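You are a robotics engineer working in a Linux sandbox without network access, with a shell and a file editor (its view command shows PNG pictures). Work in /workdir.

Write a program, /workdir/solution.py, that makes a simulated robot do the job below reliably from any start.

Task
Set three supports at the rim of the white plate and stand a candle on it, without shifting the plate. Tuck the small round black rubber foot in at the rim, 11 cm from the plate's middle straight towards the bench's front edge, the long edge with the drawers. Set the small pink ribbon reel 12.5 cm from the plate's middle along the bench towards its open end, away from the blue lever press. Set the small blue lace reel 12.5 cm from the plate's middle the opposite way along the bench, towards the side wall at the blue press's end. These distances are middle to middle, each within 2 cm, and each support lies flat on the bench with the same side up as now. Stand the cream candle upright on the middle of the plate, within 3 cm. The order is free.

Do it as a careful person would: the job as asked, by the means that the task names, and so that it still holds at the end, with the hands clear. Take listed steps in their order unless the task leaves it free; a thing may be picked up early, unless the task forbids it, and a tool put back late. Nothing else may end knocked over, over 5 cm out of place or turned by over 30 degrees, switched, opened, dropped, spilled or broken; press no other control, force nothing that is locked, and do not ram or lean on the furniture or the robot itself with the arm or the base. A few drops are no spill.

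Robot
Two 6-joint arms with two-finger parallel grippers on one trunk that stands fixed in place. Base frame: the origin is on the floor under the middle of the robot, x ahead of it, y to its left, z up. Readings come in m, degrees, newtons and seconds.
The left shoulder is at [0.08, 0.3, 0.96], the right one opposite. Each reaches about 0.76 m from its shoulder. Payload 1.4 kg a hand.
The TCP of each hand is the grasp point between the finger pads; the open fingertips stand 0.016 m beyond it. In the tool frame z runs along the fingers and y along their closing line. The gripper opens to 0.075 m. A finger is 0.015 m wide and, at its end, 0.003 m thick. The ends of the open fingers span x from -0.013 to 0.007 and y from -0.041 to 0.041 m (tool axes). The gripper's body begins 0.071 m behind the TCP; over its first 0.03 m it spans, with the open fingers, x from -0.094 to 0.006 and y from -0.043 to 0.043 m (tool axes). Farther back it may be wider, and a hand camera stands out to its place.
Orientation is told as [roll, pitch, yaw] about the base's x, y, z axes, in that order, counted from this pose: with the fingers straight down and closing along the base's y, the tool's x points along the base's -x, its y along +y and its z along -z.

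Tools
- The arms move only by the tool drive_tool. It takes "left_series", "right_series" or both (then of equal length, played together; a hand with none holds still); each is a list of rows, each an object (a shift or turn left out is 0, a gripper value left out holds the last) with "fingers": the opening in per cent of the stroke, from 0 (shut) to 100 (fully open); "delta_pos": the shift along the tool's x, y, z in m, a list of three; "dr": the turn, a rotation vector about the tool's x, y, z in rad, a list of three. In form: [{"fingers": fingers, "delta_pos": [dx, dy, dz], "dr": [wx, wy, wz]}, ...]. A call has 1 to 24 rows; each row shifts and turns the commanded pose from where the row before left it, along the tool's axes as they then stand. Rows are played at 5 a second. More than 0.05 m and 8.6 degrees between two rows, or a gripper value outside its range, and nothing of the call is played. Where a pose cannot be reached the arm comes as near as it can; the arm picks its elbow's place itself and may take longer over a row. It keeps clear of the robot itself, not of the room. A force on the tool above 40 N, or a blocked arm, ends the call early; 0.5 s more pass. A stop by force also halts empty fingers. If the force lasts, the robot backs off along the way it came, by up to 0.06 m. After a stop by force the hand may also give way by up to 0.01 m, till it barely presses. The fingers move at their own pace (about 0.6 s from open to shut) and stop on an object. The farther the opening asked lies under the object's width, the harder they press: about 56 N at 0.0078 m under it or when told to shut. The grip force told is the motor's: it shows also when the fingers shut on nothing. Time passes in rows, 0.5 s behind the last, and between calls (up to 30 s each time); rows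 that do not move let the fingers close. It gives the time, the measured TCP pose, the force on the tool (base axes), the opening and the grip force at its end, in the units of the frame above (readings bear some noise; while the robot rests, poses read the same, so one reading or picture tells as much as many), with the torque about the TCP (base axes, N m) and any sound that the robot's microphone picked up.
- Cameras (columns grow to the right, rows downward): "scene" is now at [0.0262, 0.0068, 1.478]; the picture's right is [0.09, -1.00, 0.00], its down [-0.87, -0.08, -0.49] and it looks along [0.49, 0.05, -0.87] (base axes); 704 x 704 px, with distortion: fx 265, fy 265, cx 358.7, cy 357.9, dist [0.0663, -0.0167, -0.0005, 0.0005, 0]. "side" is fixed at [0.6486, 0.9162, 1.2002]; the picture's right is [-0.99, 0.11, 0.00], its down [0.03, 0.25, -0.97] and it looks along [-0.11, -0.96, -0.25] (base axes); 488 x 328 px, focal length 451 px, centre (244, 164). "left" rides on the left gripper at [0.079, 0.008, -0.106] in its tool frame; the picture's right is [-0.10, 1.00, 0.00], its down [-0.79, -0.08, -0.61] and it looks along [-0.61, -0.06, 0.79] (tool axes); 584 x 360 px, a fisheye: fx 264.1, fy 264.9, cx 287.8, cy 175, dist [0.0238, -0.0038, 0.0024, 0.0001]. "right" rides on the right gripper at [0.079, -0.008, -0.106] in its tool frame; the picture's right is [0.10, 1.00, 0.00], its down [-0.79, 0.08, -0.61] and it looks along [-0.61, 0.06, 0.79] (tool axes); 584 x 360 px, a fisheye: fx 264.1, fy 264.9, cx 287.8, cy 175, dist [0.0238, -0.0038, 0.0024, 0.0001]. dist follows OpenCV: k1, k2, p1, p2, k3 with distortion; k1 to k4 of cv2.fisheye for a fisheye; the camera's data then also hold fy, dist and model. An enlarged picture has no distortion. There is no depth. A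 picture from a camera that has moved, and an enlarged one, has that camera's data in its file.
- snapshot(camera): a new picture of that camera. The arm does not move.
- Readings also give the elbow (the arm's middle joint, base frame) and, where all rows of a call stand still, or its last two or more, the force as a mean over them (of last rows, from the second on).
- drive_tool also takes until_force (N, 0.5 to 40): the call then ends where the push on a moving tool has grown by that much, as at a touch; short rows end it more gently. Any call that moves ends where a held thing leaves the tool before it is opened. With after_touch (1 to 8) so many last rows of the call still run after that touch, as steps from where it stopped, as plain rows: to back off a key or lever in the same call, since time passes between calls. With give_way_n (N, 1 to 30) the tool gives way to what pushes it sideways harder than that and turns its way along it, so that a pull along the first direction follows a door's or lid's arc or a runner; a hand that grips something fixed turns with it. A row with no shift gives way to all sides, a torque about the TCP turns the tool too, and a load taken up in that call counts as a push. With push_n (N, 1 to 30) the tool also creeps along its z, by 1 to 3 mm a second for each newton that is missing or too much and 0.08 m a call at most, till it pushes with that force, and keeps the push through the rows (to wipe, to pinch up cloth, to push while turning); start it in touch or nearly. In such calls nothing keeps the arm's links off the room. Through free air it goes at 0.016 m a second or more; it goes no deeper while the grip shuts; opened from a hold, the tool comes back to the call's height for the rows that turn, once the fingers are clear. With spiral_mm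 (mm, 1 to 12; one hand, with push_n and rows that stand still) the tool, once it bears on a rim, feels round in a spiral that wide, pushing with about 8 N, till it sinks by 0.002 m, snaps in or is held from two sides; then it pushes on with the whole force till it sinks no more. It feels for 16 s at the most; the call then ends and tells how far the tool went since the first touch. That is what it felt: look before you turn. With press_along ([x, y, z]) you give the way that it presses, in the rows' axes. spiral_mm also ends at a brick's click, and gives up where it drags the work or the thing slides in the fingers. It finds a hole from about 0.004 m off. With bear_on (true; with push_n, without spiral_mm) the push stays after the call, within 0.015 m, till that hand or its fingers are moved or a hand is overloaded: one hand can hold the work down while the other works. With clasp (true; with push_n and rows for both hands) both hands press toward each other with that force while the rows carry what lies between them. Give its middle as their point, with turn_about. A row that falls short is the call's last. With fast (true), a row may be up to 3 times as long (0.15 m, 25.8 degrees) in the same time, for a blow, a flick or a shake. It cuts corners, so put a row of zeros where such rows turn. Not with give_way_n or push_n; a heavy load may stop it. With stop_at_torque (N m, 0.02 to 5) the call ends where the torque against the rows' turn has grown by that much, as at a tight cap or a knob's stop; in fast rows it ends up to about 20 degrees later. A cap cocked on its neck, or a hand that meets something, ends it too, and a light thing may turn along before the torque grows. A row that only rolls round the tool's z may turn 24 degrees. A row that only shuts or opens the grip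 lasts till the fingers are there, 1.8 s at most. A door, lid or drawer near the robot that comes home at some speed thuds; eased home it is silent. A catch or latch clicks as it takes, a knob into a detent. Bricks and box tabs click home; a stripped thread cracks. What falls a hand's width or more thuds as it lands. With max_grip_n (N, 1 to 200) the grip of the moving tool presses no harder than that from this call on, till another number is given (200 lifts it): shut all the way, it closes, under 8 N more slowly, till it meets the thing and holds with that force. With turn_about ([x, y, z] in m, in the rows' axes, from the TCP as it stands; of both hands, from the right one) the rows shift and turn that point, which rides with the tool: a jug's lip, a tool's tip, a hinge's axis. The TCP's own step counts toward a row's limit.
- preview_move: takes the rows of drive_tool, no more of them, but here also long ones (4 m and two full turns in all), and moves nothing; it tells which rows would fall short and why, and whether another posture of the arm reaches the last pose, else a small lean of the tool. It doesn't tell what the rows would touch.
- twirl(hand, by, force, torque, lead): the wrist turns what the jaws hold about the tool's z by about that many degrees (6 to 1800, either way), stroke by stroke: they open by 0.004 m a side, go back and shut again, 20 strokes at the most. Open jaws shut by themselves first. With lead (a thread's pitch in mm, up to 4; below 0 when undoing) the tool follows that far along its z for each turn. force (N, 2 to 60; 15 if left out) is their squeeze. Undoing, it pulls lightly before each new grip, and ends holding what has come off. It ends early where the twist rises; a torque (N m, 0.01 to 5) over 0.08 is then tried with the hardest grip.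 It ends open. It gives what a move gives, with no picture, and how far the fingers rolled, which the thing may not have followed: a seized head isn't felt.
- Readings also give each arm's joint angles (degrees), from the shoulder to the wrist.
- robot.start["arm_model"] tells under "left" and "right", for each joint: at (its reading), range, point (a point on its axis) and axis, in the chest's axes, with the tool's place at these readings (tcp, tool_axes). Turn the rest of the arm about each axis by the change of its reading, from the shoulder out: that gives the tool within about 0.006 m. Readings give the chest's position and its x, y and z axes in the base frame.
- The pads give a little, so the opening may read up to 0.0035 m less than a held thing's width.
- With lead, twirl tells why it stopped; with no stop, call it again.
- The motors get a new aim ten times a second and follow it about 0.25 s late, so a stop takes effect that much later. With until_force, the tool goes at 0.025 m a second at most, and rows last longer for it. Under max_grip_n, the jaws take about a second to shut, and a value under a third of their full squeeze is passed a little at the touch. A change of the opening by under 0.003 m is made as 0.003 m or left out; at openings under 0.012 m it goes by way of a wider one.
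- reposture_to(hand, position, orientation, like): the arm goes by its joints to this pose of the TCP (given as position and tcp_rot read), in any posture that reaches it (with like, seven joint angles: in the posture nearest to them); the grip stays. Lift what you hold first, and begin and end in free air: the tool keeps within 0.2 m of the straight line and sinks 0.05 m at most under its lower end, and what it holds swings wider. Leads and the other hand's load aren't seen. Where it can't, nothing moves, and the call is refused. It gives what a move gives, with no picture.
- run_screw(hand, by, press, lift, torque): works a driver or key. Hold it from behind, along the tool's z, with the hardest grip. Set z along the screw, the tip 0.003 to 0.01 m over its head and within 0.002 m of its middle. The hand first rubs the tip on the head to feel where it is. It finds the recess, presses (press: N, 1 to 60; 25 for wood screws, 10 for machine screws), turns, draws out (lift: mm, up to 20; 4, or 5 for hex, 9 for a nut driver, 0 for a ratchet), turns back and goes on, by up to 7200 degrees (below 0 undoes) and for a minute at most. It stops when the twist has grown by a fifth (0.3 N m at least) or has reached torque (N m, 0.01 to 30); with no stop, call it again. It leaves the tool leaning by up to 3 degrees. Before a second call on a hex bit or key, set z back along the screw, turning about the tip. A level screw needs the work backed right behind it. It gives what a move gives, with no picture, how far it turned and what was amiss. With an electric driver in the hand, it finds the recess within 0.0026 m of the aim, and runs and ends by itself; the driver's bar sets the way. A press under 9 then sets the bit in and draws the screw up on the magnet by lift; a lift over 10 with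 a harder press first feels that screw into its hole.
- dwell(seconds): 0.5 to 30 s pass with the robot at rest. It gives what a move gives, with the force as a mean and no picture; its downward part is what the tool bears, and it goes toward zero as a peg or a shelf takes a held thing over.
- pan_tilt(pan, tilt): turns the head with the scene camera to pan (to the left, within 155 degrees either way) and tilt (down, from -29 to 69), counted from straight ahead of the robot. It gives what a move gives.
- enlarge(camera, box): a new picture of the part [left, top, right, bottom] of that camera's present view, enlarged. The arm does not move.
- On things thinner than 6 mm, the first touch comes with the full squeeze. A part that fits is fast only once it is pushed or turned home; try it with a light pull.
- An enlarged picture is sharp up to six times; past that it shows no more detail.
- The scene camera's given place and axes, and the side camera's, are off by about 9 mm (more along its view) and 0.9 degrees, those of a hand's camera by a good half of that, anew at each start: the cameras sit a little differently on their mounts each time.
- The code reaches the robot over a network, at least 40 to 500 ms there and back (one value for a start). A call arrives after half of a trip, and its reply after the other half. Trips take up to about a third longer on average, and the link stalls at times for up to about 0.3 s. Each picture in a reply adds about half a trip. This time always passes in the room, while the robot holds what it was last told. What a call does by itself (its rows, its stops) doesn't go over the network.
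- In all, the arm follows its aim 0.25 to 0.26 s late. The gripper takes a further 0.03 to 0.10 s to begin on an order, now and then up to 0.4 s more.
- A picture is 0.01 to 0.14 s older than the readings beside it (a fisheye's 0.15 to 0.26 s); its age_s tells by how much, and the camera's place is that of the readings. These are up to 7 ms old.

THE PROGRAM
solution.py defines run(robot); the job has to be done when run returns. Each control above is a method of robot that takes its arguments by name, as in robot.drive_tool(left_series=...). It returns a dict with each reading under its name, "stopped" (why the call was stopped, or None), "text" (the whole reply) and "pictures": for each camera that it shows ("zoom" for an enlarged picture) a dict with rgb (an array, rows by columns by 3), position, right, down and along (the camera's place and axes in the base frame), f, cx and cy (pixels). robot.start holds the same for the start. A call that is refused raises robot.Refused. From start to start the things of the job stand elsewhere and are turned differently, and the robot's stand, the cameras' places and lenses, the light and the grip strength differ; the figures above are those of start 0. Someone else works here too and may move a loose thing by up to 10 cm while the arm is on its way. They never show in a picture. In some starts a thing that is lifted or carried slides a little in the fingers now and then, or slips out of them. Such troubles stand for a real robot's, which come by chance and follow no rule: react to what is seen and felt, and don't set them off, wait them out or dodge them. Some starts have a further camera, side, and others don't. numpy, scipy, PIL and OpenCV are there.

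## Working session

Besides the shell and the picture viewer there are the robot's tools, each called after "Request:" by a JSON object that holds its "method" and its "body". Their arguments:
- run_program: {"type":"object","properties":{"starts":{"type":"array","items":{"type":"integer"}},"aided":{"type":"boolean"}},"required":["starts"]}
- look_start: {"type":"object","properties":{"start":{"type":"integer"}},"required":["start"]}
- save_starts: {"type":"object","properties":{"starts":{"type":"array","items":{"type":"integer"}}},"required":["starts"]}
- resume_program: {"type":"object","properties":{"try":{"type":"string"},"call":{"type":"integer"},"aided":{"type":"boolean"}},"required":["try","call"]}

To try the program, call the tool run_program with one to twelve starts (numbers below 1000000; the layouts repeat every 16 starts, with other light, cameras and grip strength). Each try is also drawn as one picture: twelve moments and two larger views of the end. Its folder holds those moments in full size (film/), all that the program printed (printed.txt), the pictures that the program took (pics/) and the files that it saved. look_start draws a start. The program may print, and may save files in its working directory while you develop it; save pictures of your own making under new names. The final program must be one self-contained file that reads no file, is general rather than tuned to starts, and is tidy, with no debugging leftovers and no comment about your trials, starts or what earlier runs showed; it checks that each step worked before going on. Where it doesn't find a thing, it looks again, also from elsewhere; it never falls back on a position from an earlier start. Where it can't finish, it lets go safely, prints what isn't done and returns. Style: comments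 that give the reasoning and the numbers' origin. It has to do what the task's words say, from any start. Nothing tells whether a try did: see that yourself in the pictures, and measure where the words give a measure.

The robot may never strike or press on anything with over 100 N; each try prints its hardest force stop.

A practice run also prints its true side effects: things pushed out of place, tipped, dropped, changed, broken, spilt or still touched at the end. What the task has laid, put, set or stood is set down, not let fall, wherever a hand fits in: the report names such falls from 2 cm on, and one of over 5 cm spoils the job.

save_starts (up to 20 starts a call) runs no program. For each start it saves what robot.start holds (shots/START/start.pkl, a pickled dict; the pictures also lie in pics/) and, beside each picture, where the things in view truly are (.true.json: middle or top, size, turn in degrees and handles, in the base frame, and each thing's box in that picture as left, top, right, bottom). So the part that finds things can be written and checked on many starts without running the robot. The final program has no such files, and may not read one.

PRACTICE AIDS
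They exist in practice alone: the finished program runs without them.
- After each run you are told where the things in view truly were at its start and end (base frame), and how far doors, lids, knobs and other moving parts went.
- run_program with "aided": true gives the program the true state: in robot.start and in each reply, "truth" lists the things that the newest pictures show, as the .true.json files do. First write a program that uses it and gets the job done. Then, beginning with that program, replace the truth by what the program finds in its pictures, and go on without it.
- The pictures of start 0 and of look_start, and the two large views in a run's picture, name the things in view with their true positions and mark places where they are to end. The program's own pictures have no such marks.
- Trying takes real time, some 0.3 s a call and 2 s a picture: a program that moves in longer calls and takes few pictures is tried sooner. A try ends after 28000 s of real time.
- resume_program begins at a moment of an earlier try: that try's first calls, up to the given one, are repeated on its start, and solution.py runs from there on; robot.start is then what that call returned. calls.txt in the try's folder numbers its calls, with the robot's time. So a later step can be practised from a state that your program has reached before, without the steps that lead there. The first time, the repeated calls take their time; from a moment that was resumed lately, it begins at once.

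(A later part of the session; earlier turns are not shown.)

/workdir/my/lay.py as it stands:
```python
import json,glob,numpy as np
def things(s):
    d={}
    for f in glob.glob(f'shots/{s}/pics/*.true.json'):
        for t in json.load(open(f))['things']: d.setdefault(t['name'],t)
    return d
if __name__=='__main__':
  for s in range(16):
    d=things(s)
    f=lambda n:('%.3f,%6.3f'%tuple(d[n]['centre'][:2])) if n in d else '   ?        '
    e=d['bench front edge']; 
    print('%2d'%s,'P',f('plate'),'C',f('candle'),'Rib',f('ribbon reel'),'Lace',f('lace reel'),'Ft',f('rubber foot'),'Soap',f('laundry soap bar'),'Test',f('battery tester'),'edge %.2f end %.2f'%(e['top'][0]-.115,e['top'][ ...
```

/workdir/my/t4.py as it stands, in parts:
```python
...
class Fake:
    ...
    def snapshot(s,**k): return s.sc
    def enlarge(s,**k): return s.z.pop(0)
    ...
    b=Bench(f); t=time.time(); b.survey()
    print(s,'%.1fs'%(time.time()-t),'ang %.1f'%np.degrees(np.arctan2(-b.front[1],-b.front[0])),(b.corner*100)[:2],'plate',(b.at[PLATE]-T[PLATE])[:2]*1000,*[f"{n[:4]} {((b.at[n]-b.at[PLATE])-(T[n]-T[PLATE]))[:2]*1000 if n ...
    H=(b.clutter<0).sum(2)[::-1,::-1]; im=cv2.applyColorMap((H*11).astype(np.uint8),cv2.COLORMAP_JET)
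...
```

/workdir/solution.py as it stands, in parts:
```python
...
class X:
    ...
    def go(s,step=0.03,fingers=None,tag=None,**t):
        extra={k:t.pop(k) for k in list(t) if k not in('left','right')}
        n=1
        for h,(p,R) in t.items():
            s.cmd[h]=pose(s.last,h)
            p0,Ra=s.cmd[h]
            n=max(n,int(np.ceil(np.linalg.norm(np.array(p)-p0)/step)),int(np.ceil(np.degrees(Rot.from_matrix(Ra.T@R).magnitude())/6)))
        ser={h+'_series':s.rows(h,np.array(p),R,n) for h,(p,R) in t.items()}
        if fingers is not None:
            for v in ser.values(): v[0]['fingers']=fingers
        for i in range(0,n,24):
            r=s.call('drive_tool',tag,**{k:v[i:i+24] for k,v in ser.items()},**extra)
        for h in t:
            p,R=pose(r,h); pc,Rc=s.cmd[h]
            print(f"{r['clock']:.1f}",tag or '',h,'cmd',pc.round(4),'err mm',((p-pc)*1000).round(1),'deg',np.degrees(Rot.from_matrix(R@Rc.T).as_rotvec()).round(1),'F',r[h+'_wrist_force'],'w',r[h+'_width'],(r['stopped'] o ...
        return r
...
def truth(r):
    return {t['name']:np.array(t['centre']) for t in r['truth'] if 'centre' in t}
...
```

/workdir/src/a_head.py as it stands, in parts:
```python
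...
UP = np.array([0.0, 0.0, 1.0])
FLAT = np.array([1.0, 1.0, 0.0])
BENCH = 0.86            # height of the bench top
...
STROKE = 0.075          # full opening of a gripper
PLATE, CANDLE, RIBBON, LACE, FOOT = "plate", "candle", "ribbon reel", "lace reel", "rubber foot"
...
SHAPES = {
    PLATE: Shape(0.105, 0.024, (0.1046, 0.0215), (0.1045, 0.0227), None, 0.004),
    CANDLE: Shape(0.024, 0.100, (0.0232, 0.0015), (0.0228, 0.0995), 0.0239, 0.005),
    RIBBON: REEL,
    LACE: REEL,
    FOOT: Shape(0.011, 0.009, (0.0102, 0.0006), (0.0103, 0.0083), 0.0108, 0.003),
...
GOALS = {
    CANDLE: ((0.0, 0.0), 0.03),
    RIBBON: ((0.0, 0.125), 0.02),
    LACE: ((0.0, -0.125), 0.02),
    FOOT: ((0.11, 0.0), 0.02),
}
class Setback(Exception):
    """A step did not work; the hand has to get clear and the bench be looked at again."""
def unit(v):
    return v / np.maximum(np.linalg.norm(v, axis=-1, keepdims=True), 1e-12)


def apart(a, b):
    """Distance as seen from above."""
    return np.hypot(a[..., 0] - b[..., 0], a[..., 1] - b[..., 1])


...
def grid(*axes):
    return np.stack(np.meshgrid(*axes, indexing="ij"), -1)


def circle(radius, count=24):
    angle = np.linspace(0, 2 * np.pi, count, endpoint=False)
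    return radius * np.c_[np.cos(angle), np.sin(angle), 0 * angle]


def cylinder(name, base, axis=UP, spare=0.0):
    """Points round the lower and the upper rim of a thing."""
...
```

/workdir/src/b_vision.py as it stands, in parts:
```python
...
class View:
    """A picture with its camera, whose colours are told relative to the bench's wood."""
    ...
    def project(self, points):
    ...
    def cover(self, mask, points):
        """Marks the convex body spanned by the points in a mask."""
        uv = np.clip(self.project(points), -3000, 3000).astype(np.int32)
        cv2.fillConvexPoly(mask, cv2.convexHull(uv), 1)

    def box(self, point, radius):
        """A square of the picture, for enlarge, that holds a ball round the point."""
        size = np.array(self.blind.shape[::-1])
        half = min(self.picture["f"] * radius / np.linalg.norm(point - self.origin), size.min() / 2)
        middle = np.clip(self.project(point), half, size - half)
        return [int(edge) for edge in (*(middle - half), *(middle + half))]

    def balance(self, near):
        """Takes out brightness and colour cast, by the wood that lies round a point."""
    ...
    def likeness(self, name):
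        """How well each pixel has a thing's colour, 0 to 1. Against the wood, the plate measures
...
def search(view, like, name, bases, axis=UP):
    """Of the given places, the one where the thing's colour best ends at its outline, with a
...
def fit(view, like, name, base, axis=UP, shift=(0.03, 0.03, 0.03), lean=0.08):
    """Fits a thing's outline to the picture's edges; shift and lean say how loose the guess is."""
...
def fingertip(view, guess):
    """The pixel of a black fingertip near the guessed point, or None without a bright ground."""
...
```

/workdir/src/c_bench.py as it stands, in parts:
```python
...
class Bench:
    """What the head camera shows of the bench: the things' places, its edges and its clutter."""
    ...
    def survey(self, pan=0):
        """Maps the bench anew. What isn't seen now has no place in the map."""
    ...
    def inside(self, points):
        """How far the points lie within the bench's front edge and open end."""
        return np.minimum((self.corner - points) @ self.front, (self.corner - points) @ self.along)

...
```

View /workdir/my/m.png

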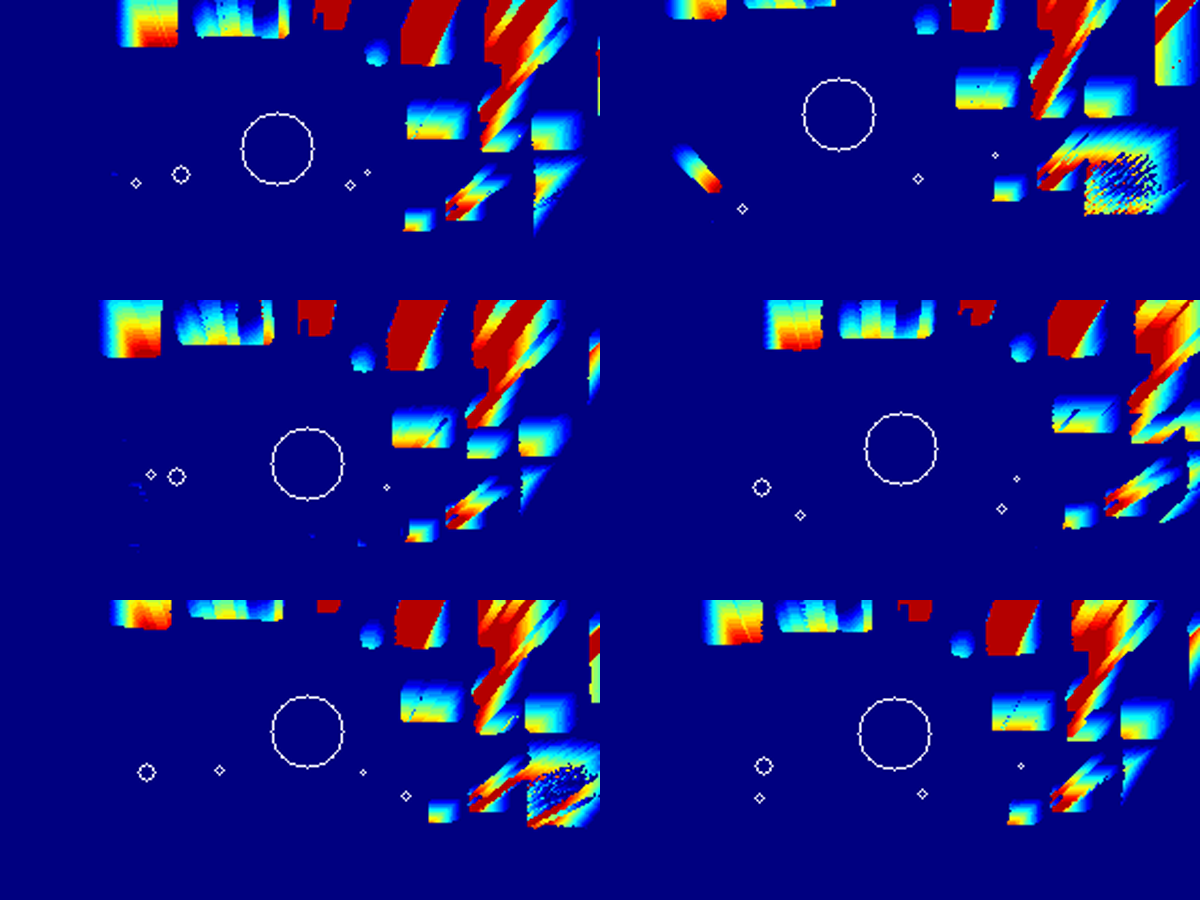

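```bash
cd /workdir/src && cat > d_arm.py <<'E'
# ------------------------------------------------------------------------------------ the arms
# A pose is [x, y, z, heading, tilt] of the true TCP in the map: the fingers lean forward by tilt
# degrees, towards the heading, and close along a level line.

def attitude(pose):
    """The tool's axes, as columns."""
    heading, tilt = np.radians(pose[..., 3:4]), np.radians(pose[..., 4:5])
    ahead = np.concatenate([np.cos(heading), np.sin(heading), 0 * heading], -1)
    x = -ahead * np.cos(tilt) - UP * np.sin(tilt)
    z = ahead * np.sin(tilt) - UP * np.cos(tilt)
    return np.stack([x, np.cross(z, x), z], -1)


def shifted(pose, shift):
    shift = np.asarray(shift)
    return pose + np.concatenate([shift, np.zeros(shift.shape[:-1] + (2,))], -1)


def backed_off(pose, distance):
    return shifted(pose, -distance * attitude(pose)[..., 2])


def finger(opening, side):
    """Points on a finger in tool axes, as the cameras show it: a wedge, straight on the hand
    camera's side and flaring on the other."""
    points = []
    for z in (0.016, 0.010, 0.004, -0.002, -0.009, -0.016, -0.024, -0.034, -0.046):
        near = 0.007 + 0.05 * (0.016 - z)
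        far = np.interp(z, [-0.046, -0.031, -0.012, 0.016], [-0.09, -0.049, -0.029, -0.006])
        thick = 0.003 + 0.33 * (0.016 - z)
        for share in np.linspace(0, 1, 2 + int((near - far) / 0.02)):
            y = opening / 2 + max(0.003, thick * (1 - 0.6 * share))
            points.append([near + share * (far - near), side * y, z])
    return np.array(points)


def hand(opening):
    """Balls (x, y, z, radius) in tool axes that stand for the hand; the fingers' come last."""
    root = opening / 2 + 0.028
    balls = [[x, y, z, 0.005] for x in np.linspace(-0.089, 0.007, 5) for y in (-0.04, 0, 0.04)
             for z in (-0.06, -0.09)]                                               # body
    balls += [[x, y, -0.056, 0.005] for x in (-0.02, 0.007) for y in (-root, root)]  # finger roots
    balls += [[-0.044, 0, z, 0.04] for z in (-0.12, -0.16, -0.2, -0.24)]            # motor, wrist
    balls += [[x, 0, -0.118, 0.012] for x in (0.02, 0.04, 0.06)]                    # camera stalk
    balls += [[0.088, y, -0.118, 0.017] for y in (-0.008, 0.008)]                   # camera
    fingers = np.r_[finger(opening, 1), finger(opening, -1)]
    balls = np.r_[balls, np.c_[fingers, np.zeros(len(fingers))]]
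    balls[:, 3] += 0.03 * np.linalg.norm(balls[:, :3] - [0, 0, 0.016], axis=1)  # 1.7 deg of doubt
    return balls, len(balls) - len(fingers)


class Arm:
    """One arm, with a running estimate (a Kalman filter) of how far its readings are off."""

    def __init__(self, robot, side):
        self.robot, self.side = robot, side
        sign = 1 if side == "left" else -1
        self.shoulder = np.array([0.06, 0.3 * sign, 0.96])      # on its upright axis
        self.parked = np.array([0.27, 0.58 * sign, 1.04, 50 * sign, 20])    # out of the head's view
        self.shift = np.zeros(3)        # true place less the reading
        self.twist = np.zeros(3)        # true axes against the reading: about fixed in the tool
        self.doubt = np.diag([0.015] * 3 + [0.05] * 3) ** 2     # covariance of the two
        self.mount = None               # how far the camera sits from its given place
        self.last_sighted = None
        self.holding = None
        self.note(robot.start)
        self.aim = self.read_axes       # the commanded axes, which the rows count from

    def note(self, reply):
        angles = reply[f"{self.side}_tcp_rot"]
        self.read_place = np.array(reply[f"{self.side}_position"], float)
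        self.read_axes = Rotation.from_euler("xyz", angles, degrees=True).as_matrix() * [-1, 1, -1]
        self.width = reply[f"{self.side}_width"]

    @property
    def place(self):
        return self.read_place + self.shift

    @property
    def axes(self):
        return self.read_axes @ Rotation.from_rotvec(self.twist).as_matrix()

    @property
    def pose(self):
        _, y, z = self.axes.T
        heading = np.arctan2(-y[0], y[1])
        tilt = np.arctan2(z[0] * np.cos(heading) + z[1] * np.sin(heading), -z[2])
        return np.r_[self.place, np.degrees([heading, tilt])]

    def as_read(self, pose):
        """What the readings will be when the tool is truly at the pose."""
        untwist = Rotation.from_rotvec(-self.twist).as_matrix()
        return pose[..., :3] - self.shift, attitude(pose) @ untwist

    def bearing(self, point):
        """The heading that keeps the hand in line with the arm."""
        way = point[..., :3] - self.shoulder
        return np.degrees(np.arctan2(way[..., 1], way[..., 0]))

    def strain(self, pose):
        """A cost that is 0 for an easy pose, about 5 at the arm's limits and huge beyond. The
        lengths are those of the arm model in robot.start: links of 0.264 and 0.252 m lead to the
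        wrist's first axis, 0.074 m more to its second, and the TCP lies off that."""
        place, axes = self.as_read(pose)
        wrist = place - self.shoulder - axes @ [0.0441, 0, 0.1665]
        outward = unit(wrist * FLAT)
        dip = np.arctan2(axes[..., 2, 2], np.sum(axes[..., 2] * outward, -1))
        out = np.sum(wrist * outward, -1) - 0.02 - 0.074 * np.cos(dip)
        up = wrist[..., 2] - 0.074 * np.sin(dip)
        span = np.hypot(out, up)
        cosine = (span ** 2 + 0.252 ** 2 - 0.264 ** 2) / (2 * 0.252 * span)
        forearm = np.arctan2(up, out) - np.arccos(np.clip(cosine, -1, 1))
        bend = np.abs(np.degrees(forearm - dip) - 14)       # the wrist's reading; it stops at 88
        near_limit = np.maximum.reduce([(span - 0.487) / 0.024, (bend - 75) / 10,
                                        (0.2 - out) / 0.1, 0 * span])
        return 5 * near_limit ** 2 + 300 * np.maximum(near_limit - 1, 0)

    def aloft(self, pose):
        """A pose over the given one, where all of the hand clears whatever stands on the bench."""
        balls, _ = hand(STROKE)
        lowest = np.min(balls[:, :3] @ attitude(pose)[2] - balls[:, 3])
        pose = shifted(pose, UP * max(BENCH + Bench.TALLEST + 0.005 - lowest - pose[2], 0))
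        drawn_in = np.arange(0, 0.3, 0.01)
        poses = shifted(pose, drawn_in[:, None] * unit((self.shoulder - pose[:3]) * FLAT))
        return poses[np.argmin(self.strain(poses) + 60 * drawn_in)]

    def drive(self, rows, **options):
        for first in range(0, len(rows), 24):
            series = {f"{self.side}_series": rows[first:first + 24]}
            reply = self.robot.drive_tool(**series, **options)
            self.note(reply)
            if reply["stopped"] or "out of reach" in reply["text"]:
                self.aim = self.read_axes
                raise Setback(f"{self.side} arm: {reply['stopped'] or 'out of reach'}")

    def move(self, *poses, step=0.035, settle=0):
        """Goes through the poses in straight lines, step metres a row. The soft joints stop short,
        so with settle the remaining error is driven out up to that many times."""
        place, axes, rows = self.read_place, self.read_axes, []
        for next_place, next_axes in map(self.as_read, poses):
            way, turn = next_place - place, Rotation.from_matrix(next_axes @ axes.T).as_rotvec()
            length = np.linalg.norm(way)
            count = int(max(length / step, np.linalg.norm(turn) / min(4 * step, 0.13))) + 1
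            for _ in range(count):
                rows.append({"delta_pos": (way @ self.aim / count).tolist(),
                             "dr": (turn @ self.aim / count).tolist()})
                self.aim = Rotation.from_rotvec(turn / count).as_matrix() @ self.aim
            place, axes = next_place, next_axes
        self.drive(rows)
        turn = Rotation.from_matrix(self.read_axes.T @ axes).magnitude()
        if settle and (np.linalg.norm(self.read_place - place) > 0.0015 or turn > 0.03):
            self.move(poses[-1], step=step, settle=settle - 1)

    def open_to(self, width):
        self.drive([{"fingers": 100 * min(width / STROKE, 1)}, {}, {}])

    def park(self):
        self.move(self.aloft(self.pose), self.parked)

    def view_of(self, picture):
        """A picture from the hand's camera, set where that truly is."""
        view, turn = Bench.view(picture), self.axes @ self.read_axes.T
        view.origin = self.place + turn @ (view.origin - self.read_place) + self.axes @ self.mount
        view.axes = turn @ view.axes
        return view

    def enlarged(self, point, radius):
        """The camera's sharpest view of a ball round the point."""
        lens = View(self.lens, self.place + self.axes @ (self.lens_place + self.mount),
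                    self.axes @ self.lens_axes)
        reply = self.robot.enlarge(camera=self.side, box=lens.box(point, radius))
        return self.view_of(reply["pictures"]["zoom"])

    def look(self, point, radius=None):
        """A picture for finding things: all of it, or with radius the part round the point."""
        if radius:
            view = self.enlarged(point, radius)
        else:
            view = self.view_of(self.robot.snapshot(camera=self.side)["pictures"][self.side])
        for side in (1, -1):
            outer = finger(self.width + 0.003, side)
            inner = outer * [1, 0, 1] + [0, side * (self.width / 2 - 0.0015), 0]
            points = np.r_[outer, inner] + [0.001, 0, 0.002]
            view.cover(view.blind, self.place + points @ self.axes.T)
        return view.balance(point)

    def calibrate(self):
        """Finds the camera's true place on the hand from where it sees the fingertips."""
        self.lens = self.robot.snapshot(camera=self.side)["pictures"][self.side]
        given = Bench.view(self.lens)
        self.lens_place = (given.origin - self.read_place) @ self.read_axes
        self.lens_axes = self.read_axes.T @ given.axes
        self.mount, sightings = np.zeros(3), []
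        for opening in (0.03, 0.06, STROKE):    # a dark ground spoils only some of these
            self.open_to(opening)
            view = self.enlarged(self.place + self.axes @ [0, 0, 0.016], 0.06)
            for side in (1, -1):
                tip = self.place + self.axes @ [0.005, side * (self.width / 2 + 0.002), 0.016]
                pixel = fingertip(view, tip)
                if pixel is not None:
                    sightings.append((view, tip, self.axes, pixel))

        def misses(mount):      # in mm; the mount is known to lie within some 6 mm
            seen = [(view.project(tip - axes @ mount) - pixel) * 140 / view.picture["f"]
                    for view, tip, axes, pixel in sightings]
            return np.r_[np.ravel(seen), 0.3 * mount / 0.006]

        mount = least_squares(misses, np.zeros(3), loss="soft_l1", f_scale=0.3, x_scale=0.001).x
        if np.sum(np.abs(misses(mount)[:-3]).reshape(-1, 2).max(1) < 1) < 3:
            self.mount = None
            raise Setback(f"the {self.side} fingertips were not seen clearly")
        self.mount = mount

    def correct(self, name, base, found):
        """Updates the estimate from a thing found in a picture, whose true place is base. Gives
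        False, and changes nothing, if no error of the arm's explains where it was found."""
        here = np.r_[self.place, base]
        if self.last_sighted is not None:
            # Both the arm's error and the map's change by some 2 % of the way gone.
            way = np.linalg.norm(here - self.last_sighted)
            self.doubt += np.diag([0.0005 + 0.02 * way] * 3 + [0.001 + 0.025 * way] * 3) ** 2
        self.last_sighted = here
        slope = np.zeros((5, 6))
        slope[:3, :3] = np.eye(3)
        slope[:3, 3:] = np.cross(self.axes.T, found.base - self.place).T
        slope[3:, 3:] = self.axes[:2]
        miss = np.r_[base - found.base, np.cross(found.axis, UP)[:2]]
        floor = np.diag([0.0005] * 3 + [0.0006 / SHAPES[name].radius] * 2) ** 2
        spread = slope @ self.doubt @ slope.T + found.covariance[:5, :5] + floor
        if miss[:3] @ np.linalg.solve(spread[:3, :3] + np.eye(3) * 0.002 ** 2, miss[:3]) > 25:
            return False
        gain = self.doubt @ slope.T @ np.linalg.inv(spread)
        self.shift, self.twist = np.split(np.r_[self.shift, self.twist] + gain @ miss, 2)
        self.doubt = self.doubt - gain @ slope @ self.doubt
        return True


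def measure(view, name, base, axis=UP, span=0.025, rise=0.015):
    """Finds a thing within span and rise of where it is expected; None if it isn't there."""
    like, step = view.likeness(name), 1.2 * SHAPES[name].probe
    level, upward = np.arange(-span, span, step), np.arange(-rise, rise, step)
    guess, score = search(view, like, name, base + grid(level, level, upward).reshape(-1, 3), axis)
    if score < 0.3:
        return None
    found = fit(view, like, name, guess, axis)
    return found if found.seen > 0.3 and found.agree > 0.45 else None


E
cat > e_plan.py <<'E'
# ------------------------------------------------------------------------------------ planning
# A stance is a pose whose place is that of the thing's base instead of the TCP. The hold leads
# from the TCP to that base, in tool axes. A thing is set down at the tilt it was picked up at, so
# that it stays upright; only the heading may change. Far places are reached only at a steep
# tilt, which brings the camera under the hand close to the bench.

TILTS = np.arange(14.0, 73.0, 3.0)
SWINGS = np.arange(-72.0, 73.0, 8.0)    # headings, counted from the arm's own direction

Choice = namedtuple("Choice", "cost stance opening")
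Plan = namedtuple("Plan", "cost arm name pick detour")


def usual_hold(name, tilt):
    angle = np.radians(tilt)[..., None]
    down = np.sin(angle) * [1, 0, 0] + np.cos(angle) * [0, 0, 1]
    if name == CANDLE:      # above its middle, so that it hangs; higher where the camera dips
        return [-0.003, 0, 0.002] + down * np.interp(tilt, [55, 70], [0.072, 0.085])[..., None]
    # The pads' ends straddle the thing's middle, with their lowest corner just off the bench.
    corner = 0.006 * (np.sin(angle) + np.cos(angle))
    return [0.001, 0, 0.010] + down * (corner + (0.001 if name == FOOT else 0.003))


def tool_pose(stance, hold):
    return shifted(stance, -(attitude(stance) @ hold[..., None])[..., 0])


def crowding(gap):
    """The cost of a gap: 1 cm is ample for the corrected arm, 4 mm is tight, less is a risk."""
    return (np.maximum(0.010 - gap, 0) / 0.003) ** 2 + (np.maximum(0.025 - gap, 0) / 0.02) ** 2


def hand_gap(bench, name, pose, opening):
    """How near the hand comes to anything but the thing itself, or its body to the bench."""
    balls, body = hand(opening)
    points = pose[..., None, :3] + balls[:, :3] @ np.swapaxes(attitude(pose), -1, -2)
    gap = bench.gap(points, but=[name])
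    gap[..., :body] = np.minimum(gap[..., :body], points[..., :body, 2] - BENCH)
    return np.min(gap - balls[:, 3], -1)


def best_stances(arm, bench, name, spots, tilts, holds, spares):
    """For each tilt, the cheapest way to have the hand round the thing at one of the spots.
    spots and spares (of the opening, over the thing's width) are lists of (value, cost)."""
    bases = np.array([base for base, _ in spots])
    index = grid(np.arange(len(tilts)), np.arange(len(bases)), np.arange(len(SWINGS)))
    tilt, spot, swing = index.reshape(-1, 3).T
    stance = np.c_[bases[spot], arm.bearing(bases)[spot] + SWINGS[swing], tilts[tilt]]
    pose = tool_pose(stance, holds[tilt])
    cost = np.array([price for _, price in spots])[spot] + (SWINGS[swing] / 45) ** 2
    cost += np.maximum(arm.strain(shifted(pose, UP * (0.034 if name == CANDLE else 0.022))),
                       arm.strain(backed_off(pose, 0.08)))
    best = [Choice(np.inf, None, None)] * len(tilts)
    within = np.nonzero(cost < 60)[0]
    for spare, price in spares if len(within) else ():
        opening = min(2 * SHAPES[name].radius + spare, STROKE)
        gaps = [hand_gap(bench, name, backed_off(pose[within], back), opening) + spared
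                for back, spared in ((0, 0), (0.02, 0), (0.045, -0.002), (0.08, -0.008))]
        for i, total in zip(within, cost[within] + price + crowding(np.min(gaps, 0))):
            if total < best[tilt[i]].cost:
                best[tilt[i]] = Choice(total, stance[i], opening)
    return best


def places(arm, bench, name, tilts, holds, detour):
    """For each tilt, the best way to set the thing down at its goal or, as a detour, on free
    bench near that, from where it can be taken anew."""
    goal, plate = bench.goal(name), bench.at[PLATE]
    if detour:
        bases = plate + np.r_[circle(0.19, 16), circle(0.25, 20)]
        bases = bases[(bench.inside(bases) > 0.05) & ((bases - plate) @ bench.front > 0.05)]
        costs = 20 * apart(bases, goal) + crowding(bench.gap(bases, but=[name]) - 0.05)
    else:
        # Part of the tolerance may be spent on room for the fingers beside the rim, or on reach.
        # The reels get at least 4 mm, since at the goal itself they all but touch the rim.
        way = unit(((arm.shoulder if name == CANDLE else goal) - plate) * FLAT)
        offsets = np.array([0.004, 0.007, 0.010, 0.0125] if name != CANDLE else [0, 0.006, 0.012])
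        bases = goal + offsets[:, None] * way
        free = bench.gap(bases, but=[name, PLATE]) - SHAPES[name].radius
        costs = (offsets / 0.006) ** 2 + crowding(free)
    spares = [(0.027, 0), (0.016, 2)] if name == CANDLE else [(0.016, 0), (0.007, 1)]
    return best_stances(arm, bench, name, list(zip(bases, costs)), tilts, holds, spares)


def plan_for(arms, bench, name):
    """The cheapest way to move a thing to its goal, or towards it."""
    holds = usual_hold(name, TILTS)
    spares = [(0.027, 0), (0.018, 1.5), (0.011, 5)]
    # Small things get the most pad and the clearest view of the bench at a middling tilt.
    comfort = ((TILTS - (45 if name == CANDLE else 35)) / 20) ** 2
    picks = {arm: best_stances(arm, bench, name, [(bench.at[name], 0)], TILTS, holds, spares)
             for arm in arms}
    best = Plan(np.inf, None, name, None, False)
    for detour, price in ((False, 0), (True, 20)):
        for arm in arms:
            if price + min(pick.cost for pick in picks[arm]) < best.cost:
                ends = places(arm, bench, name, TILTS, holds, detour)
                for pick, end, extra in zip(picks[arm], ends, comfort + price):
                    if pick.cost + end.cost + extra < best.cost:
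                        best = Plan(pick.cost + end.cost + extra, arm, name, pick, detour)
    return best


def plan_route(arm, bench, name, hold, start, end):
    """Stances that carry the thing from start to just over end: as low as clears what is in the
    way, so that little happens if it slips, and round that if need be."""
    if name != CANDLE:      # come down a little wide of the rim
        end = shifted(end, 0.012 * unit((end[:3] - bench.at[PLATE]) * FLAT))
    sideways = np.cross(UP, unit(end[:3] - start[:3]))
    body = cylinder(name, np.zeros(3))[::2]
    share = np.linspace(0, 1, 16)[:, None]
    best = np.inf, None
    for height in (0.02, 0.03, 0.04, 0.05, 0.07, 0.1, 0.125):
        first, last = (np.r_[stance[:2], BENCH + height, stance[3:]] for stance in (start, end))
        for aside in (0, 0.04, -0.04, 0.08, -0.08, 0.14, -0.14):
            via = shifted((first + last) / 2, aside * sideways)
            path = np.r_[first + share * (via - first), via + share * (last - via)]
            pose, length = tool_pose(path, hold), 2 * apart(first, via)
            gap = np.minimum(hand_gap(bench, name, pose, 2 * SHAPES[name].radius),
                             bench.gap(path[:, None, :3] + body, but=[name]).min(1))
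            cost = (np.mean(crowding(gap - 0.004)) * (length + 0.1) / 0.04      # it trails on the move
                    + arm.strain(pose).max() + length / 0.03 + height / 0.015
                    + (max(height - 0.04, 0) / 0.008) ** 2
                    + 50 * np.mean(bench.inside(path[:, :3]) < 0.02))
            if cost < best[0]:
                stops = int(length / 2 / 0.1) + 1       # a look every 10 cm or less
                best = cost, [*np.linspace(first, via, stops, endpoint=False),
                              *np.linspace(via, last, stops + 1)]
    return best[1]


E
cat > f_job.py <<'E'
# ------------------------------------------------------------------------------------- the job

class Job:
    def __init__(self, robot):
        self.bench = Bench(robot)
        self.arms = [Arm(robot, "left"), Arm(robot, "right")]

    def clear_view(self):
        """The hands start down among the things: straight up, then in, and only then aside."""
        for arm in self.arms:
            up = shifted(arm.pose, UP * max(1.0 - arm.place[2], 0))     # an upright hand's limit
            arm.move(up, step=0.025)
            arm.move(np.r_[up[0] - 0.05, up[1], 1.04, up[3], 20], arm.parked)

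    def calibrate(self, arm):
        """Holds the hand high, facing the plate, to see its fingertips and how it truly lies."""
        plate = self.bench.at[PLATE]
        out = min(0.4, apart(plate, arm.shoulder) - 0.2) * unit((plate - arm.shoulder) * FLAT)
        arm.move(np.r_[(arm.shoulder + out)[:2], 1.02, arm.bearing(plate), 20], settle=1)
        arm.calibrate()
        found = measure(arm.look(plate, 0.17), PLATE, plate, span=0.06, rise=0.05)
        if not (found and arm.correct(PLATE, plate, found)):
            arm.mount = None
            raise Setback(f"the {arm.side} hand did not see the plate")
        arm.park()

    def pick(self, arm, name, choice):
        """Closes in along the fingers, looking and correcting on the way, and grips the thing."""
        base, shape = self.bench.at[name], SHAPES[name]
        hold = usual_hold(name, choice.stance[4])
        pose = tool_pose(choice.stance, hold)
        backs = (0.11, 0.05, 0) if name == CANDLE else (0.08, 0.035, 0)
        arm.open_to(choice.opening)
        arm.move(arm.aloft(backed_off(pose, backs[0])), settle=1)
        for back, step in zip(backs, (0.02, 0.012, 0.01)):
            arm.move(backed_off(pose, back), step=step, settle=2)
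            view = arm.look(base, None if name == CANDLE else 0.07)
            found = measure(view, name, base)
            if not (found and arm.correct(name, base, found)):
                raise Setback(f"the {name} is not where it was")
        if np.linalg.norm(arm.place - pose[:3]) > 0.0015:
            arm.move(pose, settle=2)
        # 15 N holds any of them many times over (the candle weighs under 2 N) and dents nothing.
        arm.drive([{"fingers": 0}] + [{}] * 4, max_grip_n=25 if name == CANDLE else 15)
        arm.holding = name
        self.check_grip(arm)
        hold = (base - arm.place) @ arm.axes * [1, 0, 1]    # closing has centred it
        return hold, arm.pose[4]

    @staticmethod
    def check_grip(arm):
        width = 2 * SHAPES[arm.holding].radius      # the pads give; a reel is narrower at its band
        if not width - 0.008 < arm.width < width + 0.004:
            raise Setback(f"the {arm.holding} is not in the fingers")

    def carry(self, arm, name, hold, tilt, detour):
        """Carries the thing to just over its place. At each stop it checks how the thing sits in
        the fingers and where the plate is, and plans anew if either has changed."""
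        bench = self.bench
        for _ in range(5):
            choice = places(arm, bench, name, np.array([tilt]), hold[None], detour)[0]
            if choice.cost > 60:
                raise Setback(f"the {name} can't be set in its place as it is held")
            start = np.r_[arm.place + arm.axes @ hold, arm.pose[3], tilt]
            route = plan_route(arm, bench, name, hold, start, choice.stance)
            for stance in route:
                arm.move(tool_pose(stance, hold), step=0.015, settle=1)
                self.check_grip(arm)
                base = arm.place + arm.axes @ hold
                view = arm.look(base)
                upright = attitude(np.array([0, 0, 0, 0, tilt]))[2]
                found = measure(view, name, base, arm.axes @ upright, span=0.012)
                slid = False
                if found:
                    seen = (found.base - arm.place) @ arm.axes
                    slid = np.linalg.norm(seen - hold) > 0.005
                    hold = seen
                view.cover(view.blind, cylinder(name, arm.place + arm.axes @ hold, spare=0.003))
                plate = bench.at[PLATE]
                found = measure(view.balance(base), PLATE, plate)
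                if found:
                    arm.correct(PLATE, plate, found)
                if slid:
                    break
            else:
                return choice, hold
        raise Setback(f"the {name} keeps sliding in the fingers")

    def set_down(self, arm, choice, hold):
        """Lowers the thing till it stands, lets go and backs away along the fingers."""
        pose = tool_pose(choice.stance, hold)
        arm.move(shifted(pose, 0.008 * UP), step=0.008, settle=2)
        heights = [arm.place[2]]
        for _ in range(12):     # the soft arm follows small steps well, till the thing touches
            arm.move(np.r_[pose[:2], arm.place[2] - 0.002, pose[3:]])
            heights.append(arm.place[2])
            stalled = len(heights) > 2 and heights[-3] - heights[-1] < 0.0015
            if stalled and heights[-1] < pose[2] + 0.004:
                break
        arm.move(shifted(arm.pose, 0.002 * UP))
        arm.open_to(choice.opening)
        arm.holding = None
        arm.move(backed_off(shifted(pose, 0.003 * UP), 0.03), step=0.01)
        arm.move(backed_off(pose, 0.08), step=0.02)

    def transfer(self, plan):
        hold, tilt = self.pick(plan.arm, plan.name, plan.pick)
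        choice, hold = self.carry(plan.arm, plan.name, hold, tilt, plan.detour)
        self.set_down(plan.arm, choice, hold)
        plan.arm.park()

    def get_clear(self):
        for arm in self.arms:
            if apart(arm.place, arm.parked) > 0.05:
                arm.open_to(max(arm.width + 0.01, 0.04))
                arm.holding = None
                arm.move(backed_off(arm.pose, 0.06), step=0.015)
                arm.park()

    def undone(self):
        """The things not seen well within their tolerance; 5 mm of it is kept for the map's error."""
        bench = self.bench
        return [name for name, (_, tolerance) in GOALS.items() if name not in bench.at
                or apart(bench.at[name], bench.goal(name)) > tolerance - 0.005]

    def run(self):
        self.clear_view()
        done = set()
        for _ in range(7):
            try:
                self.bench.survey()
                for arm in self.arms:
                    if arm.mount is None:
                        self.calibrate(arm)
                plans = []
                for name in self.undone():
                    if name in self.bench.at:
                        plans.append(plan_for(self.arms, self.bench, name))
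                        if plans[-1].cost < 20:
                            break
                if not plans:
                    break
                self.transfer(min(plans, key=lambda plan: plan.cost))
            except Setback as setback:
                print(f"Setback: {setback}.")
                self.get_clear()
        print("Not done:", self.undone())


def run(robot):
    Job(robot).run()
E
cat > /workdir/my/debug.py <<'E'


# ======== development hooks
import pickle, time, traceback
LOG=[]; TXT=[]; CLOCK=[0]
np.set_printoptions(suppress=True,linewidth=200,precision=1)
def say(*a): TXT.append('%6.1f '%CLOCK[0]+' '.join(str(x) for x in a))
class Spy:
    def __init__(s,r): s._r=r; s.start=r.start; s.Refused=r.Refused; s.n=0; s.truth={}
    def __getattr__(s,n):
        def f(**k):
            r=getattr(s._r,n)(**k); s.n+=1; CLOCK[0]=r.get('clock',CLOCK[0])
            for t in r.get('truth',[]):
                if 'centre' in t: s.truth[t['name']]=t
            if r.get('stopped') or 'reach' in r['text'] or 'ound' in r['text'].replace('ound the',''): say('!!',s.n,n,r.get('stopped'),[l[:200] for l in r['text'].split('\n') if 'reach' in l or 'ound' in l])
            LOG.append((s.n,n,k,r)); return r
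        return f
SPY=[None]; SEEN=[]
def wrap(owner,name):
    old=getattr(owner,name) if not isinstance(owner,dict) else owner[name]
    def deco(new):
        f=lambda *a,**k:new(old,*a,**k)
        if isinstance(owner,dict): owner[name]=f
        else: setattr(owner,name,f)
    return deco
G=globals()
@wrap(Arm,'move')
def _(old,s,*p,**k):
    if k.get('settle'):
        old(s,*p,**{**k,'settle':0}); again=k['settle']; k2={**k,'settle':again-1}
        pl,ax=s.as_read(p[-1]); turn=Rotation.from_matrix(s.read_axes.T@ax).magnitude()
    else: old(s,*p,**k); again=0
    pl,ax=s.as_read(p[-1]); r=LOG[-1][3]
    say('  #%d mv'%SPY[0].n,s.side[0],(p[-1][:3]*1000).round(),p[-1][3:].round(),'err',(s.read_place-pl)*1000,np.degrees(Rotation.from_matrix(s.read_axes@ax.T).as_rotvec()),'aim',np.degrees(Rotation.from_matrix(s.aim@s.read_axes.T).as_rotvec()),'F',r[s.side+'_wrist_force'],'w %.1f'%(s.width*1000),'st %.1f'%s.strain(p[-1]))
    if again and (np.linalg.norm(s.read_place-pl)>0.0015 or turn>0.03): s.move(p[-1],**k2)
@wrap(Arm,'correct')
def _(old,s,n,b,f):
    ok=old(s,n,b,f); say('  cor',n,ok,'miss',(b-f.base)*1000,np.degrees(np.cross(f.axis,UP)[:2]),'shift',s.shift*1000,'twist',np.degrees(s.twist),'sd',np.sqrt(np.diag(s.doubt))*np.r_[[1000]*3,[57.3]*3]); return ok
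@wrap(Arm,'calibrate')
def _(old,s):
    old(s); say('mount',s.side,s.mount*1000)
@wrap(G,'search')
def _(old,*a,**k):
    r=old(*a,**k); G['SCORE']=r[1]; return r
@wrap(G,'fit')
def _(old,*a,**k):
    r=old(*a,**k); G['FIT']=r; return r
@wrap(G,'measure')
def _(old,v,n,b,*a,**k):
    G['FIT']=None; r=old(v,n,b,*a,**k); f=G['FIT']
    say('  #%d see'%SPY[0].n,n,'OK' if r else 'NO','score %.2f'%SCORE,*(['seen %.2f agree %.2f'%(f.seen,f.agree),'d',(f.base-b)*1000,'lean',np.degrees(f.axis[:2]),'sd',np.sqrt(np.diag(f.covariance))[:5]*np.r_[[1000]*3,57.3,57.3]] if f else []))
    SEEN.append(dict(n=SPY[0].n,name=n,base=b,args=a,kw=k,origin=v.origin,axes=v.axes,blind=np.packbits(v.blind),ok=bool(r),fit=tuple(f) if f else None)); return r
@wrap(Bench,'survey')
def _(old,s,*a,**k):
    old(s,*a,**k); T={n:np.array(t['centre']) for n,t in SPY[0].truth.items()}; P=s.at[PLATE]
    say('#%d SURVEY'%SPY[0].n,(P[:2]*1000).round(),'ang %.1f'%np.degrees(np.arctan2(-s.front[1],-s.front[0])),*[f"{n[:4]} {((s.at[n]-s.goal(n))[:2]*1000).round() if n in s.at else None}"+(f" e{((s.at[n]-P)-(T[n]-T[PLATE]))[:2]*1000}" if n in T and n in s.at else '') for n in GOALS])
@wrap(G,'plan_for')
def _(old,*a):
    t=time.time(); p=old(*a); say('PLAN',p.name,'%.1f'%p.cost,p.arm and p.arm.side,p.pick and ('pick %.1f'%p.pick.cost,p.pick.stance[3:].round(),round(p.pick.opening,3)),'detour' if p.detour else '','%.1fs'%(time.time()-t)); return p
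@wrap(G,'plan_route')
def _(old,arm,b,n,h,s,e):
    r=old(arm,b,n,h,s,e); say(' ROUTE hold',h*1000,'end',(e[:3]-b.goal(n))*1000,e[3:].round(),'h %.3f'%(r[0][2]-BENCH),'len %.2f/%.2f'%(2*apart(r[0],r[len(r)//2]),apart(r[0],r[-1])),len(r)); return r
@wrap(Job,'set_down')
def _(old,s,arm,c,h,*a):
    say(' DOWN cost %.1f open %.3f'%(c.cost,c.opening),'hold',h*1000); return old(s,arm,c,h,*a)
@wrap(Job,'get_clear')
def _(old,s,*a):
    say('CLEAR'); return old(s,*a)
_run=run
def run(robot):
    SPY[0]=Spy(robot); t=time.time()
    try: _run(SPY[0])
    except Exception: traceback.print_exc(limit=-3)
    finally:
        say('END calls',SPY[0].n,'real %.0f'%(time.time()-t))
        open('log.txt','w').write('\n'.join(TXT)+'\n'); pickle.dump(dict(log=LOG,seen=SEEN,start=robot.start),open('log.pkl','wb'))
E
cat > /workdir/my/mk.sh <<'E'
#!/bin/bash
cd /workdir; cat src/[a-f]_*.py > solution.py
[ "$1" = dev ] && cat my/debug.py >> solution.py
python3 -m py_compile solution.py && wc -l solution.py
E
chmod +x /workdir/my/mk.sh; /workdir/my/mk.sh dev
cat > /workdir/my/t5.py <<'E'
# planner on all layouts, clutter from true boxes
import sys,time; sys.path.insert(0,'/workdir/my')
import pickle,numpy as np
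from lay import things
exec(''.join(open('/workdir/src/'+f).read() for f in('a_head.py','b_vision.py','c_bench.py','d_arm.py','e_plan.py')))
np.set_printoptions(suppress=True,linewidth=200,precision=0)
class R: pass
def world(s):
    d=things(s); r=R(); r.start=pickle.load(open(f'/workdir/shots/{s}/start.pkl','rb'))
    b=Bench(r); b.at={n:np.r_[d[n]['centre'][:2],BENCH] for n in SHAPES}
    b.front=np.array([-1.,0,0]); b.along=np.array([0,1.,0]); e=d['bench front edge']; b.corner=np.array([e['top'][0]-.115,e['top'][1]+e['size'][0]/2,BENCH])
    cells=b.CORNER+b.CELL*grid(*map(np.arange,b.CELLS)); full=np.zeros(b.CELLS,bool)
    so=d['laundry soap bar']['centre']; te=d['battery tester']['centre']
    for c,h,H in((so,(.03,.045),.07),(te,(.035,.052),.12),((te[0]+.205,te[1]+.09),(.055,.08),.07)):
        full|=(abs(cells[...,0]-c[0])<h[0])&(abs(cells[...,1]-c[1])<h[1])&(cells[...,2]<BENCH+H)
    b.clutter=ndimage.distance_transform_edt(~full,b.CELL)-b.CELL/2
    return b,[Arm(r,'left'),Arm(r,'right')]
if __name__=='__main__':
  for s in range(16):
    b,arms=world(s); out=[]; t=time.time()
    for n in GOALS:
        p=plan_for(arms,b,n); tilt=p.pick.stance[4]; h=usual_hold(n,tilt)
        c=places(p.arm,b,n,np.array([tilt]),h[None],p.detour)[0]; r=plan_route(p.arm,b,n,h,p.pick.stance,c.stance)
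        g=hand_gap(b,n,tool_pose(c.stance,h),c.opening); g0=hand_gap(b,n,tool_pose(p.pick.stance,h),p.pick.opening)
        out.append(f"{n[:4]} {p.arm.side[0]}{'D' if p.detour else ''} {p.cost:2.0f} t{tilt:.0f} h{p.pick.stance[3]:3.0f}>{c.stance[3]:3.0f} g{g0*1e3:2.0f}/{g*1e3:2.0f} o{apart(c.stance,b.goal(n))*1e3:2.0f} z{(r[0][2]-BENCH)*100:.0f}")
        b.at[n]=c.stance[:3]
    print('%2d'%s,' | '.join(out),'%.0fs'%(time.time()-t))
E
cd /workdir; python3 my/t5.py
```

```text
1045 solution.py
 0 cand l  0 t56 h 13>-23 g39/40 o 0 z4 | ribb l  6 t44 h  6>-44 g21/ 7 o10 z2 | lace r  7 t47 h 26> 43 g13/ 7 o10 z2 | rubb r  9 t41 h-73>  4 g14/ 8 o12 z2 1s
 1 cand l  0 t53 h -5>-29 g50/38 o 0 z4 | ribb l  4 t47 h 10>-66 g13/ 9 o 7 z2 | lace r  5 t44 h -5> 64 g18/ 8 o 7 z2 | rubb r  5 t41 h  4>  1 g27/ 7 o10 z2 1s
 2 cand l  2 t68 h-23>-30 g22/27 o 0 z4 | ribb l  8 t47 h-28>-19 g13/ 8 o12 z2 | lace r  7 t41 h 39> 18 g29/ 8 o13 z2 | rubb r 14 t47 h-80>  3 g 6/ 8 o12 z2 1s
 3 cand l  0 t56 h 12>-18 g43/40 o 0 z4 | ribb l  8 t44 h-21>-13 g21/ 8 o13 z2 | lace r 15 t50 h 23> 24 g 5/ 5 o10 z2 | rubb r 18 t47 h-68>  7 g 6/ 7 o12 z2 1s
 4 cand l  0 t50 h -3>-38 g38/38 o 0 z4 | ribb l  2 t38 h  6>-76 g37/10 o 4 z2 | lace r  5 t38 h-36> 74 g37/ 9 o 4 z4 | rubb r  6 t38 h -9> -2 g22/ 8 o13 z2 1s
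 5 cand l  0 t41 h-12>-33 g81/38 o 0 z4 | ribb l  3 t35 h 10>-77 g44/ 9 o 4 z2 | lace r  3 t38 h  7> 74 g37/ 9 o 4 z2 | rubb r  6 t41 h -6> -2 g27/ 6 o10 z2 2s
 6 cand l  1 t59 h-11>-33 g37/41 o 0 z4 | ribb l  5 t47 h-43>-62 g13/ 7 o 7 z2 | lace r  5 t47 h-37> 68 g13/ 9 o 7 z2 | rubb r  6 t41 h -9> -2 g27/ 9 o13 z2 1s
 7 cand r  2 t68 h 45> 14 g22/27 o 0 z4 | ribb l  3 t44 h-30>-67 g21/ 9 o 7 z2 | lace r  5 t38 h -6> 63 g37/ 7 o 7 z2 | rubb r  6 t41 h-59>  2 g13/ 6 o10 z2 2s
 8 cand l  1 t68 h  5>-29 g22/27 o 0 z4 | ribb l  7 t47 h -4>-35 g13/ 8 o12 z2 | lace r  7 t47 h-37> 44 g13/ 7 o10 z2 | rubb r  6 t41 h -1>  4 g27/ 8 o12 z2 1s
 9 cand l  1 t62 h 10>-36 g32/36 o 0 z4 | ribb l  4 t47 h-54>-66 g13/ 9 o 7 z2 | lace r  4 t41 h 16> 63 g29/ 8 o 7 z2 | rubb r  5 t41 h -0>  2 g27/ 7 o10 z2 1s
10 cand l  0 t53 h  9>-21 g38/38 o 0 z4 | ribb l  6 t44 h  1>-49 g21/ 8 o10 z2 | lace r  7 t47 h 10> 46 g13/ 8 o10 z2 | rubb r 10 t47 h-72> -1 g10/ 7 o10 z2 1s
11 cand l  0 t41 h 14>-27 g81/38 o 0 z4 | ribb l  4 t38 h 14>-71 g37/ 8 o 4 z2 | lace r  3 t44 h 19> 78 g21/11 o 4 z2 | rubb r  6 t41 h-15>  0 g22/ 7 o10 z2 2s
12 cand l  8 t71 h-11>-34 g16/24 o 6 z4 | ribb l 12 t47 h-19>-24 g13/ 8 o12 z2 | lace r  8 t47 h-43> 13 g 9/ 8 o13 z2 | rubb r  6 t41 h  4> -2 g27/ 9 o12 z2 1s
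13 cand l  1 t65 h  2>-31 g27/32 o 0 z4 | ribb l  6 t47 h-12>-52 g13/ 9 o10 z2 | lace r  6 t44 h 23> 51 g21/ 9 o10 z2 | rubb r  7 t41 h-44>  4 g20/ 8 o12 z2 1s
14 cand l  1 t59 h 25>-28 g37/41 o 0 z4 | ribb l  6 t44 h-22>-49 g21/ 8 o10 z2 | lace rD 26 t14 h  5> 20 g 7/50 o135 z2 | rubb r  6 t41 h-38>  1 g13/ 7 o10 z4 2s
15 cand r  3 t71 h 38> 16 g 9/22 o 0 z4 | ribb l  7 t47 h-22>-35 g13/ 8 o12 z2 | lace r  7 t44 h 61> 51 g21/ 9 o10 z4 | rubb r  6 t41 h-13>  4 g27/ 8 o12 z2 1s
```

Request:
{"method": "run_program", "body": {"starts": [1], "aided": true}}

```text
start 1: the program ran to its end; ended at 200 s after 143 calls; force stops 0; side effects: none; picture: runs/005_start1/film.png
truly, at the start (base frame, m): rubber foot middle [0.547, -0.262, 0.864], turned 175.0 degrees; bench front edge top [0.455, -0.332, 0.86], turned -90.0 degrees; ribbon reel middle [0.515, 0.384, 0.87], turned 44.0 degrees; bench top top [0.855, -0.332, 0.86], turned -90.0 degrees; lace reel middle [0.514, -0.215, 0.87], turned 44.0 degrees; candle middle [0.539, 0.259, 0.91], turned 32.0 degrees; plate middle [0.618, -0.012, 0.872], turned -90.0 degrees; laundry soap bar middle [0.41, -0.391, 0.877], turned -90.0 degrees; middle bench drawer middle [0.522, -0.332, 0.722], slid to 0.0 (shut 0.0, open 0.328); battery tester contact arm middle [0.468, -0.496, 0.956], turned to 95.0 degrees (shut 0.0, open 95.0); left bench drawer middle [0.522, 0.174, 0.721], slid to 0.0 (shut 0.0, open 0.328); battery tester middle [0.453, -0.531, 0.902], turned -90.0 degrees; battery tester test button middle [0.438, -0.551, 0.877], slid to -0.0 (shut 0.0, open 0.002); rechargeable battery middle [0.663, -0.406, 0.871], turned 17.0 degrees; rechargeable battery middle [0.676, -0.448, 0.871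], turned -76.0 degrees; rechargeable battery middle [0.702, -0.396, 0.871], turned 62.0 degrees
truly, at the end (base frame, m): rubber foot middle [0.547, -0.262, 0.864], turned 175.0 degrees; bench front edge top [0.455, -0.332, 0.86], turned -90.0 degrees; ribbon reel middle [0.515, 0.384, 0.87], turned 44.0 degrees; bench top top [0.855, -0.332, 0.86], turned -90.0 degrees; lace reel middle [0.514, -0.215, 0.87], turned 44.0 degrees; candle middle [0.539, 0.259, 0.91], turned 32.0 degrees; plate middle [0.618, -0.012, 0.872], turned -90.0 degrees; battery tester contact arm middle [0.468, -0.496, 0.956], turned to 95.0 degrees (shut 0.0, open 95.0); battery tester test button middle [0.438, -0.551, 0.877], slid to -0.0 (shut 0.0, open 0.002); battery tester middle [0.453, -0.531, 0.902], turned -90.0 degrees; laundry soap bar middle [0.41, -0.391, 0.877], turned -90.0 degrees; checked tea towel middle [0.472, -0.852, 0.861], its own corners [[0.349, -0.726, 0.861], [0.345, -0.965, 0.861], [0.586, -0.972, 0.861], [0.591, -0.733, 0.861]], 100% lying open; rolled socks middle [0.636, -0.62, 0.883]; rechargeable battery middle [0.658, -0.49, 0.871], turned -174.0 degrees; press stud middle [0.64, -0.758, 0.866], turned -90.0 degrees; press stud middle [0.647, -0.79, 0.866], turned -90.0 degrees
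truly, parts that move: middle bench drawer slides from 0 (shut) to 328 (open) mm: 0 at the start, 0 to 0 on the way, 0 at the end; battery tester contact arm turns from 0 (shut) to 95 (open) degrees: 95 at the start, 95 to 95 on the way, 95 at the end; left bench drawer slides from 0 (shut) to 328 (open) mm: 0 at the start, 0 to 0 on the way, 0 at the end; battery tester test button slides from 0 (shut) to 2 (open) mm: -0 at the start, -0 to -0 on the way, -0 at the end; kitchen scale tare button slides from 0 (shut) to 2 (open) mm: -0 at the start, -0 to -0 on the way, -0 at the end
Setback: the candle is not where it was.
Setback: the candle is not where it was.
Setback: the candle is not where it was.
Setback: the candle is not where it was.
Setback: the candle is not where it was.
Setback: the candle is not where it was.
Setback: the candle is not where it was.
Not done: ['candle', 'ribbon reel', 'lace reel', 'rubber foot']
```

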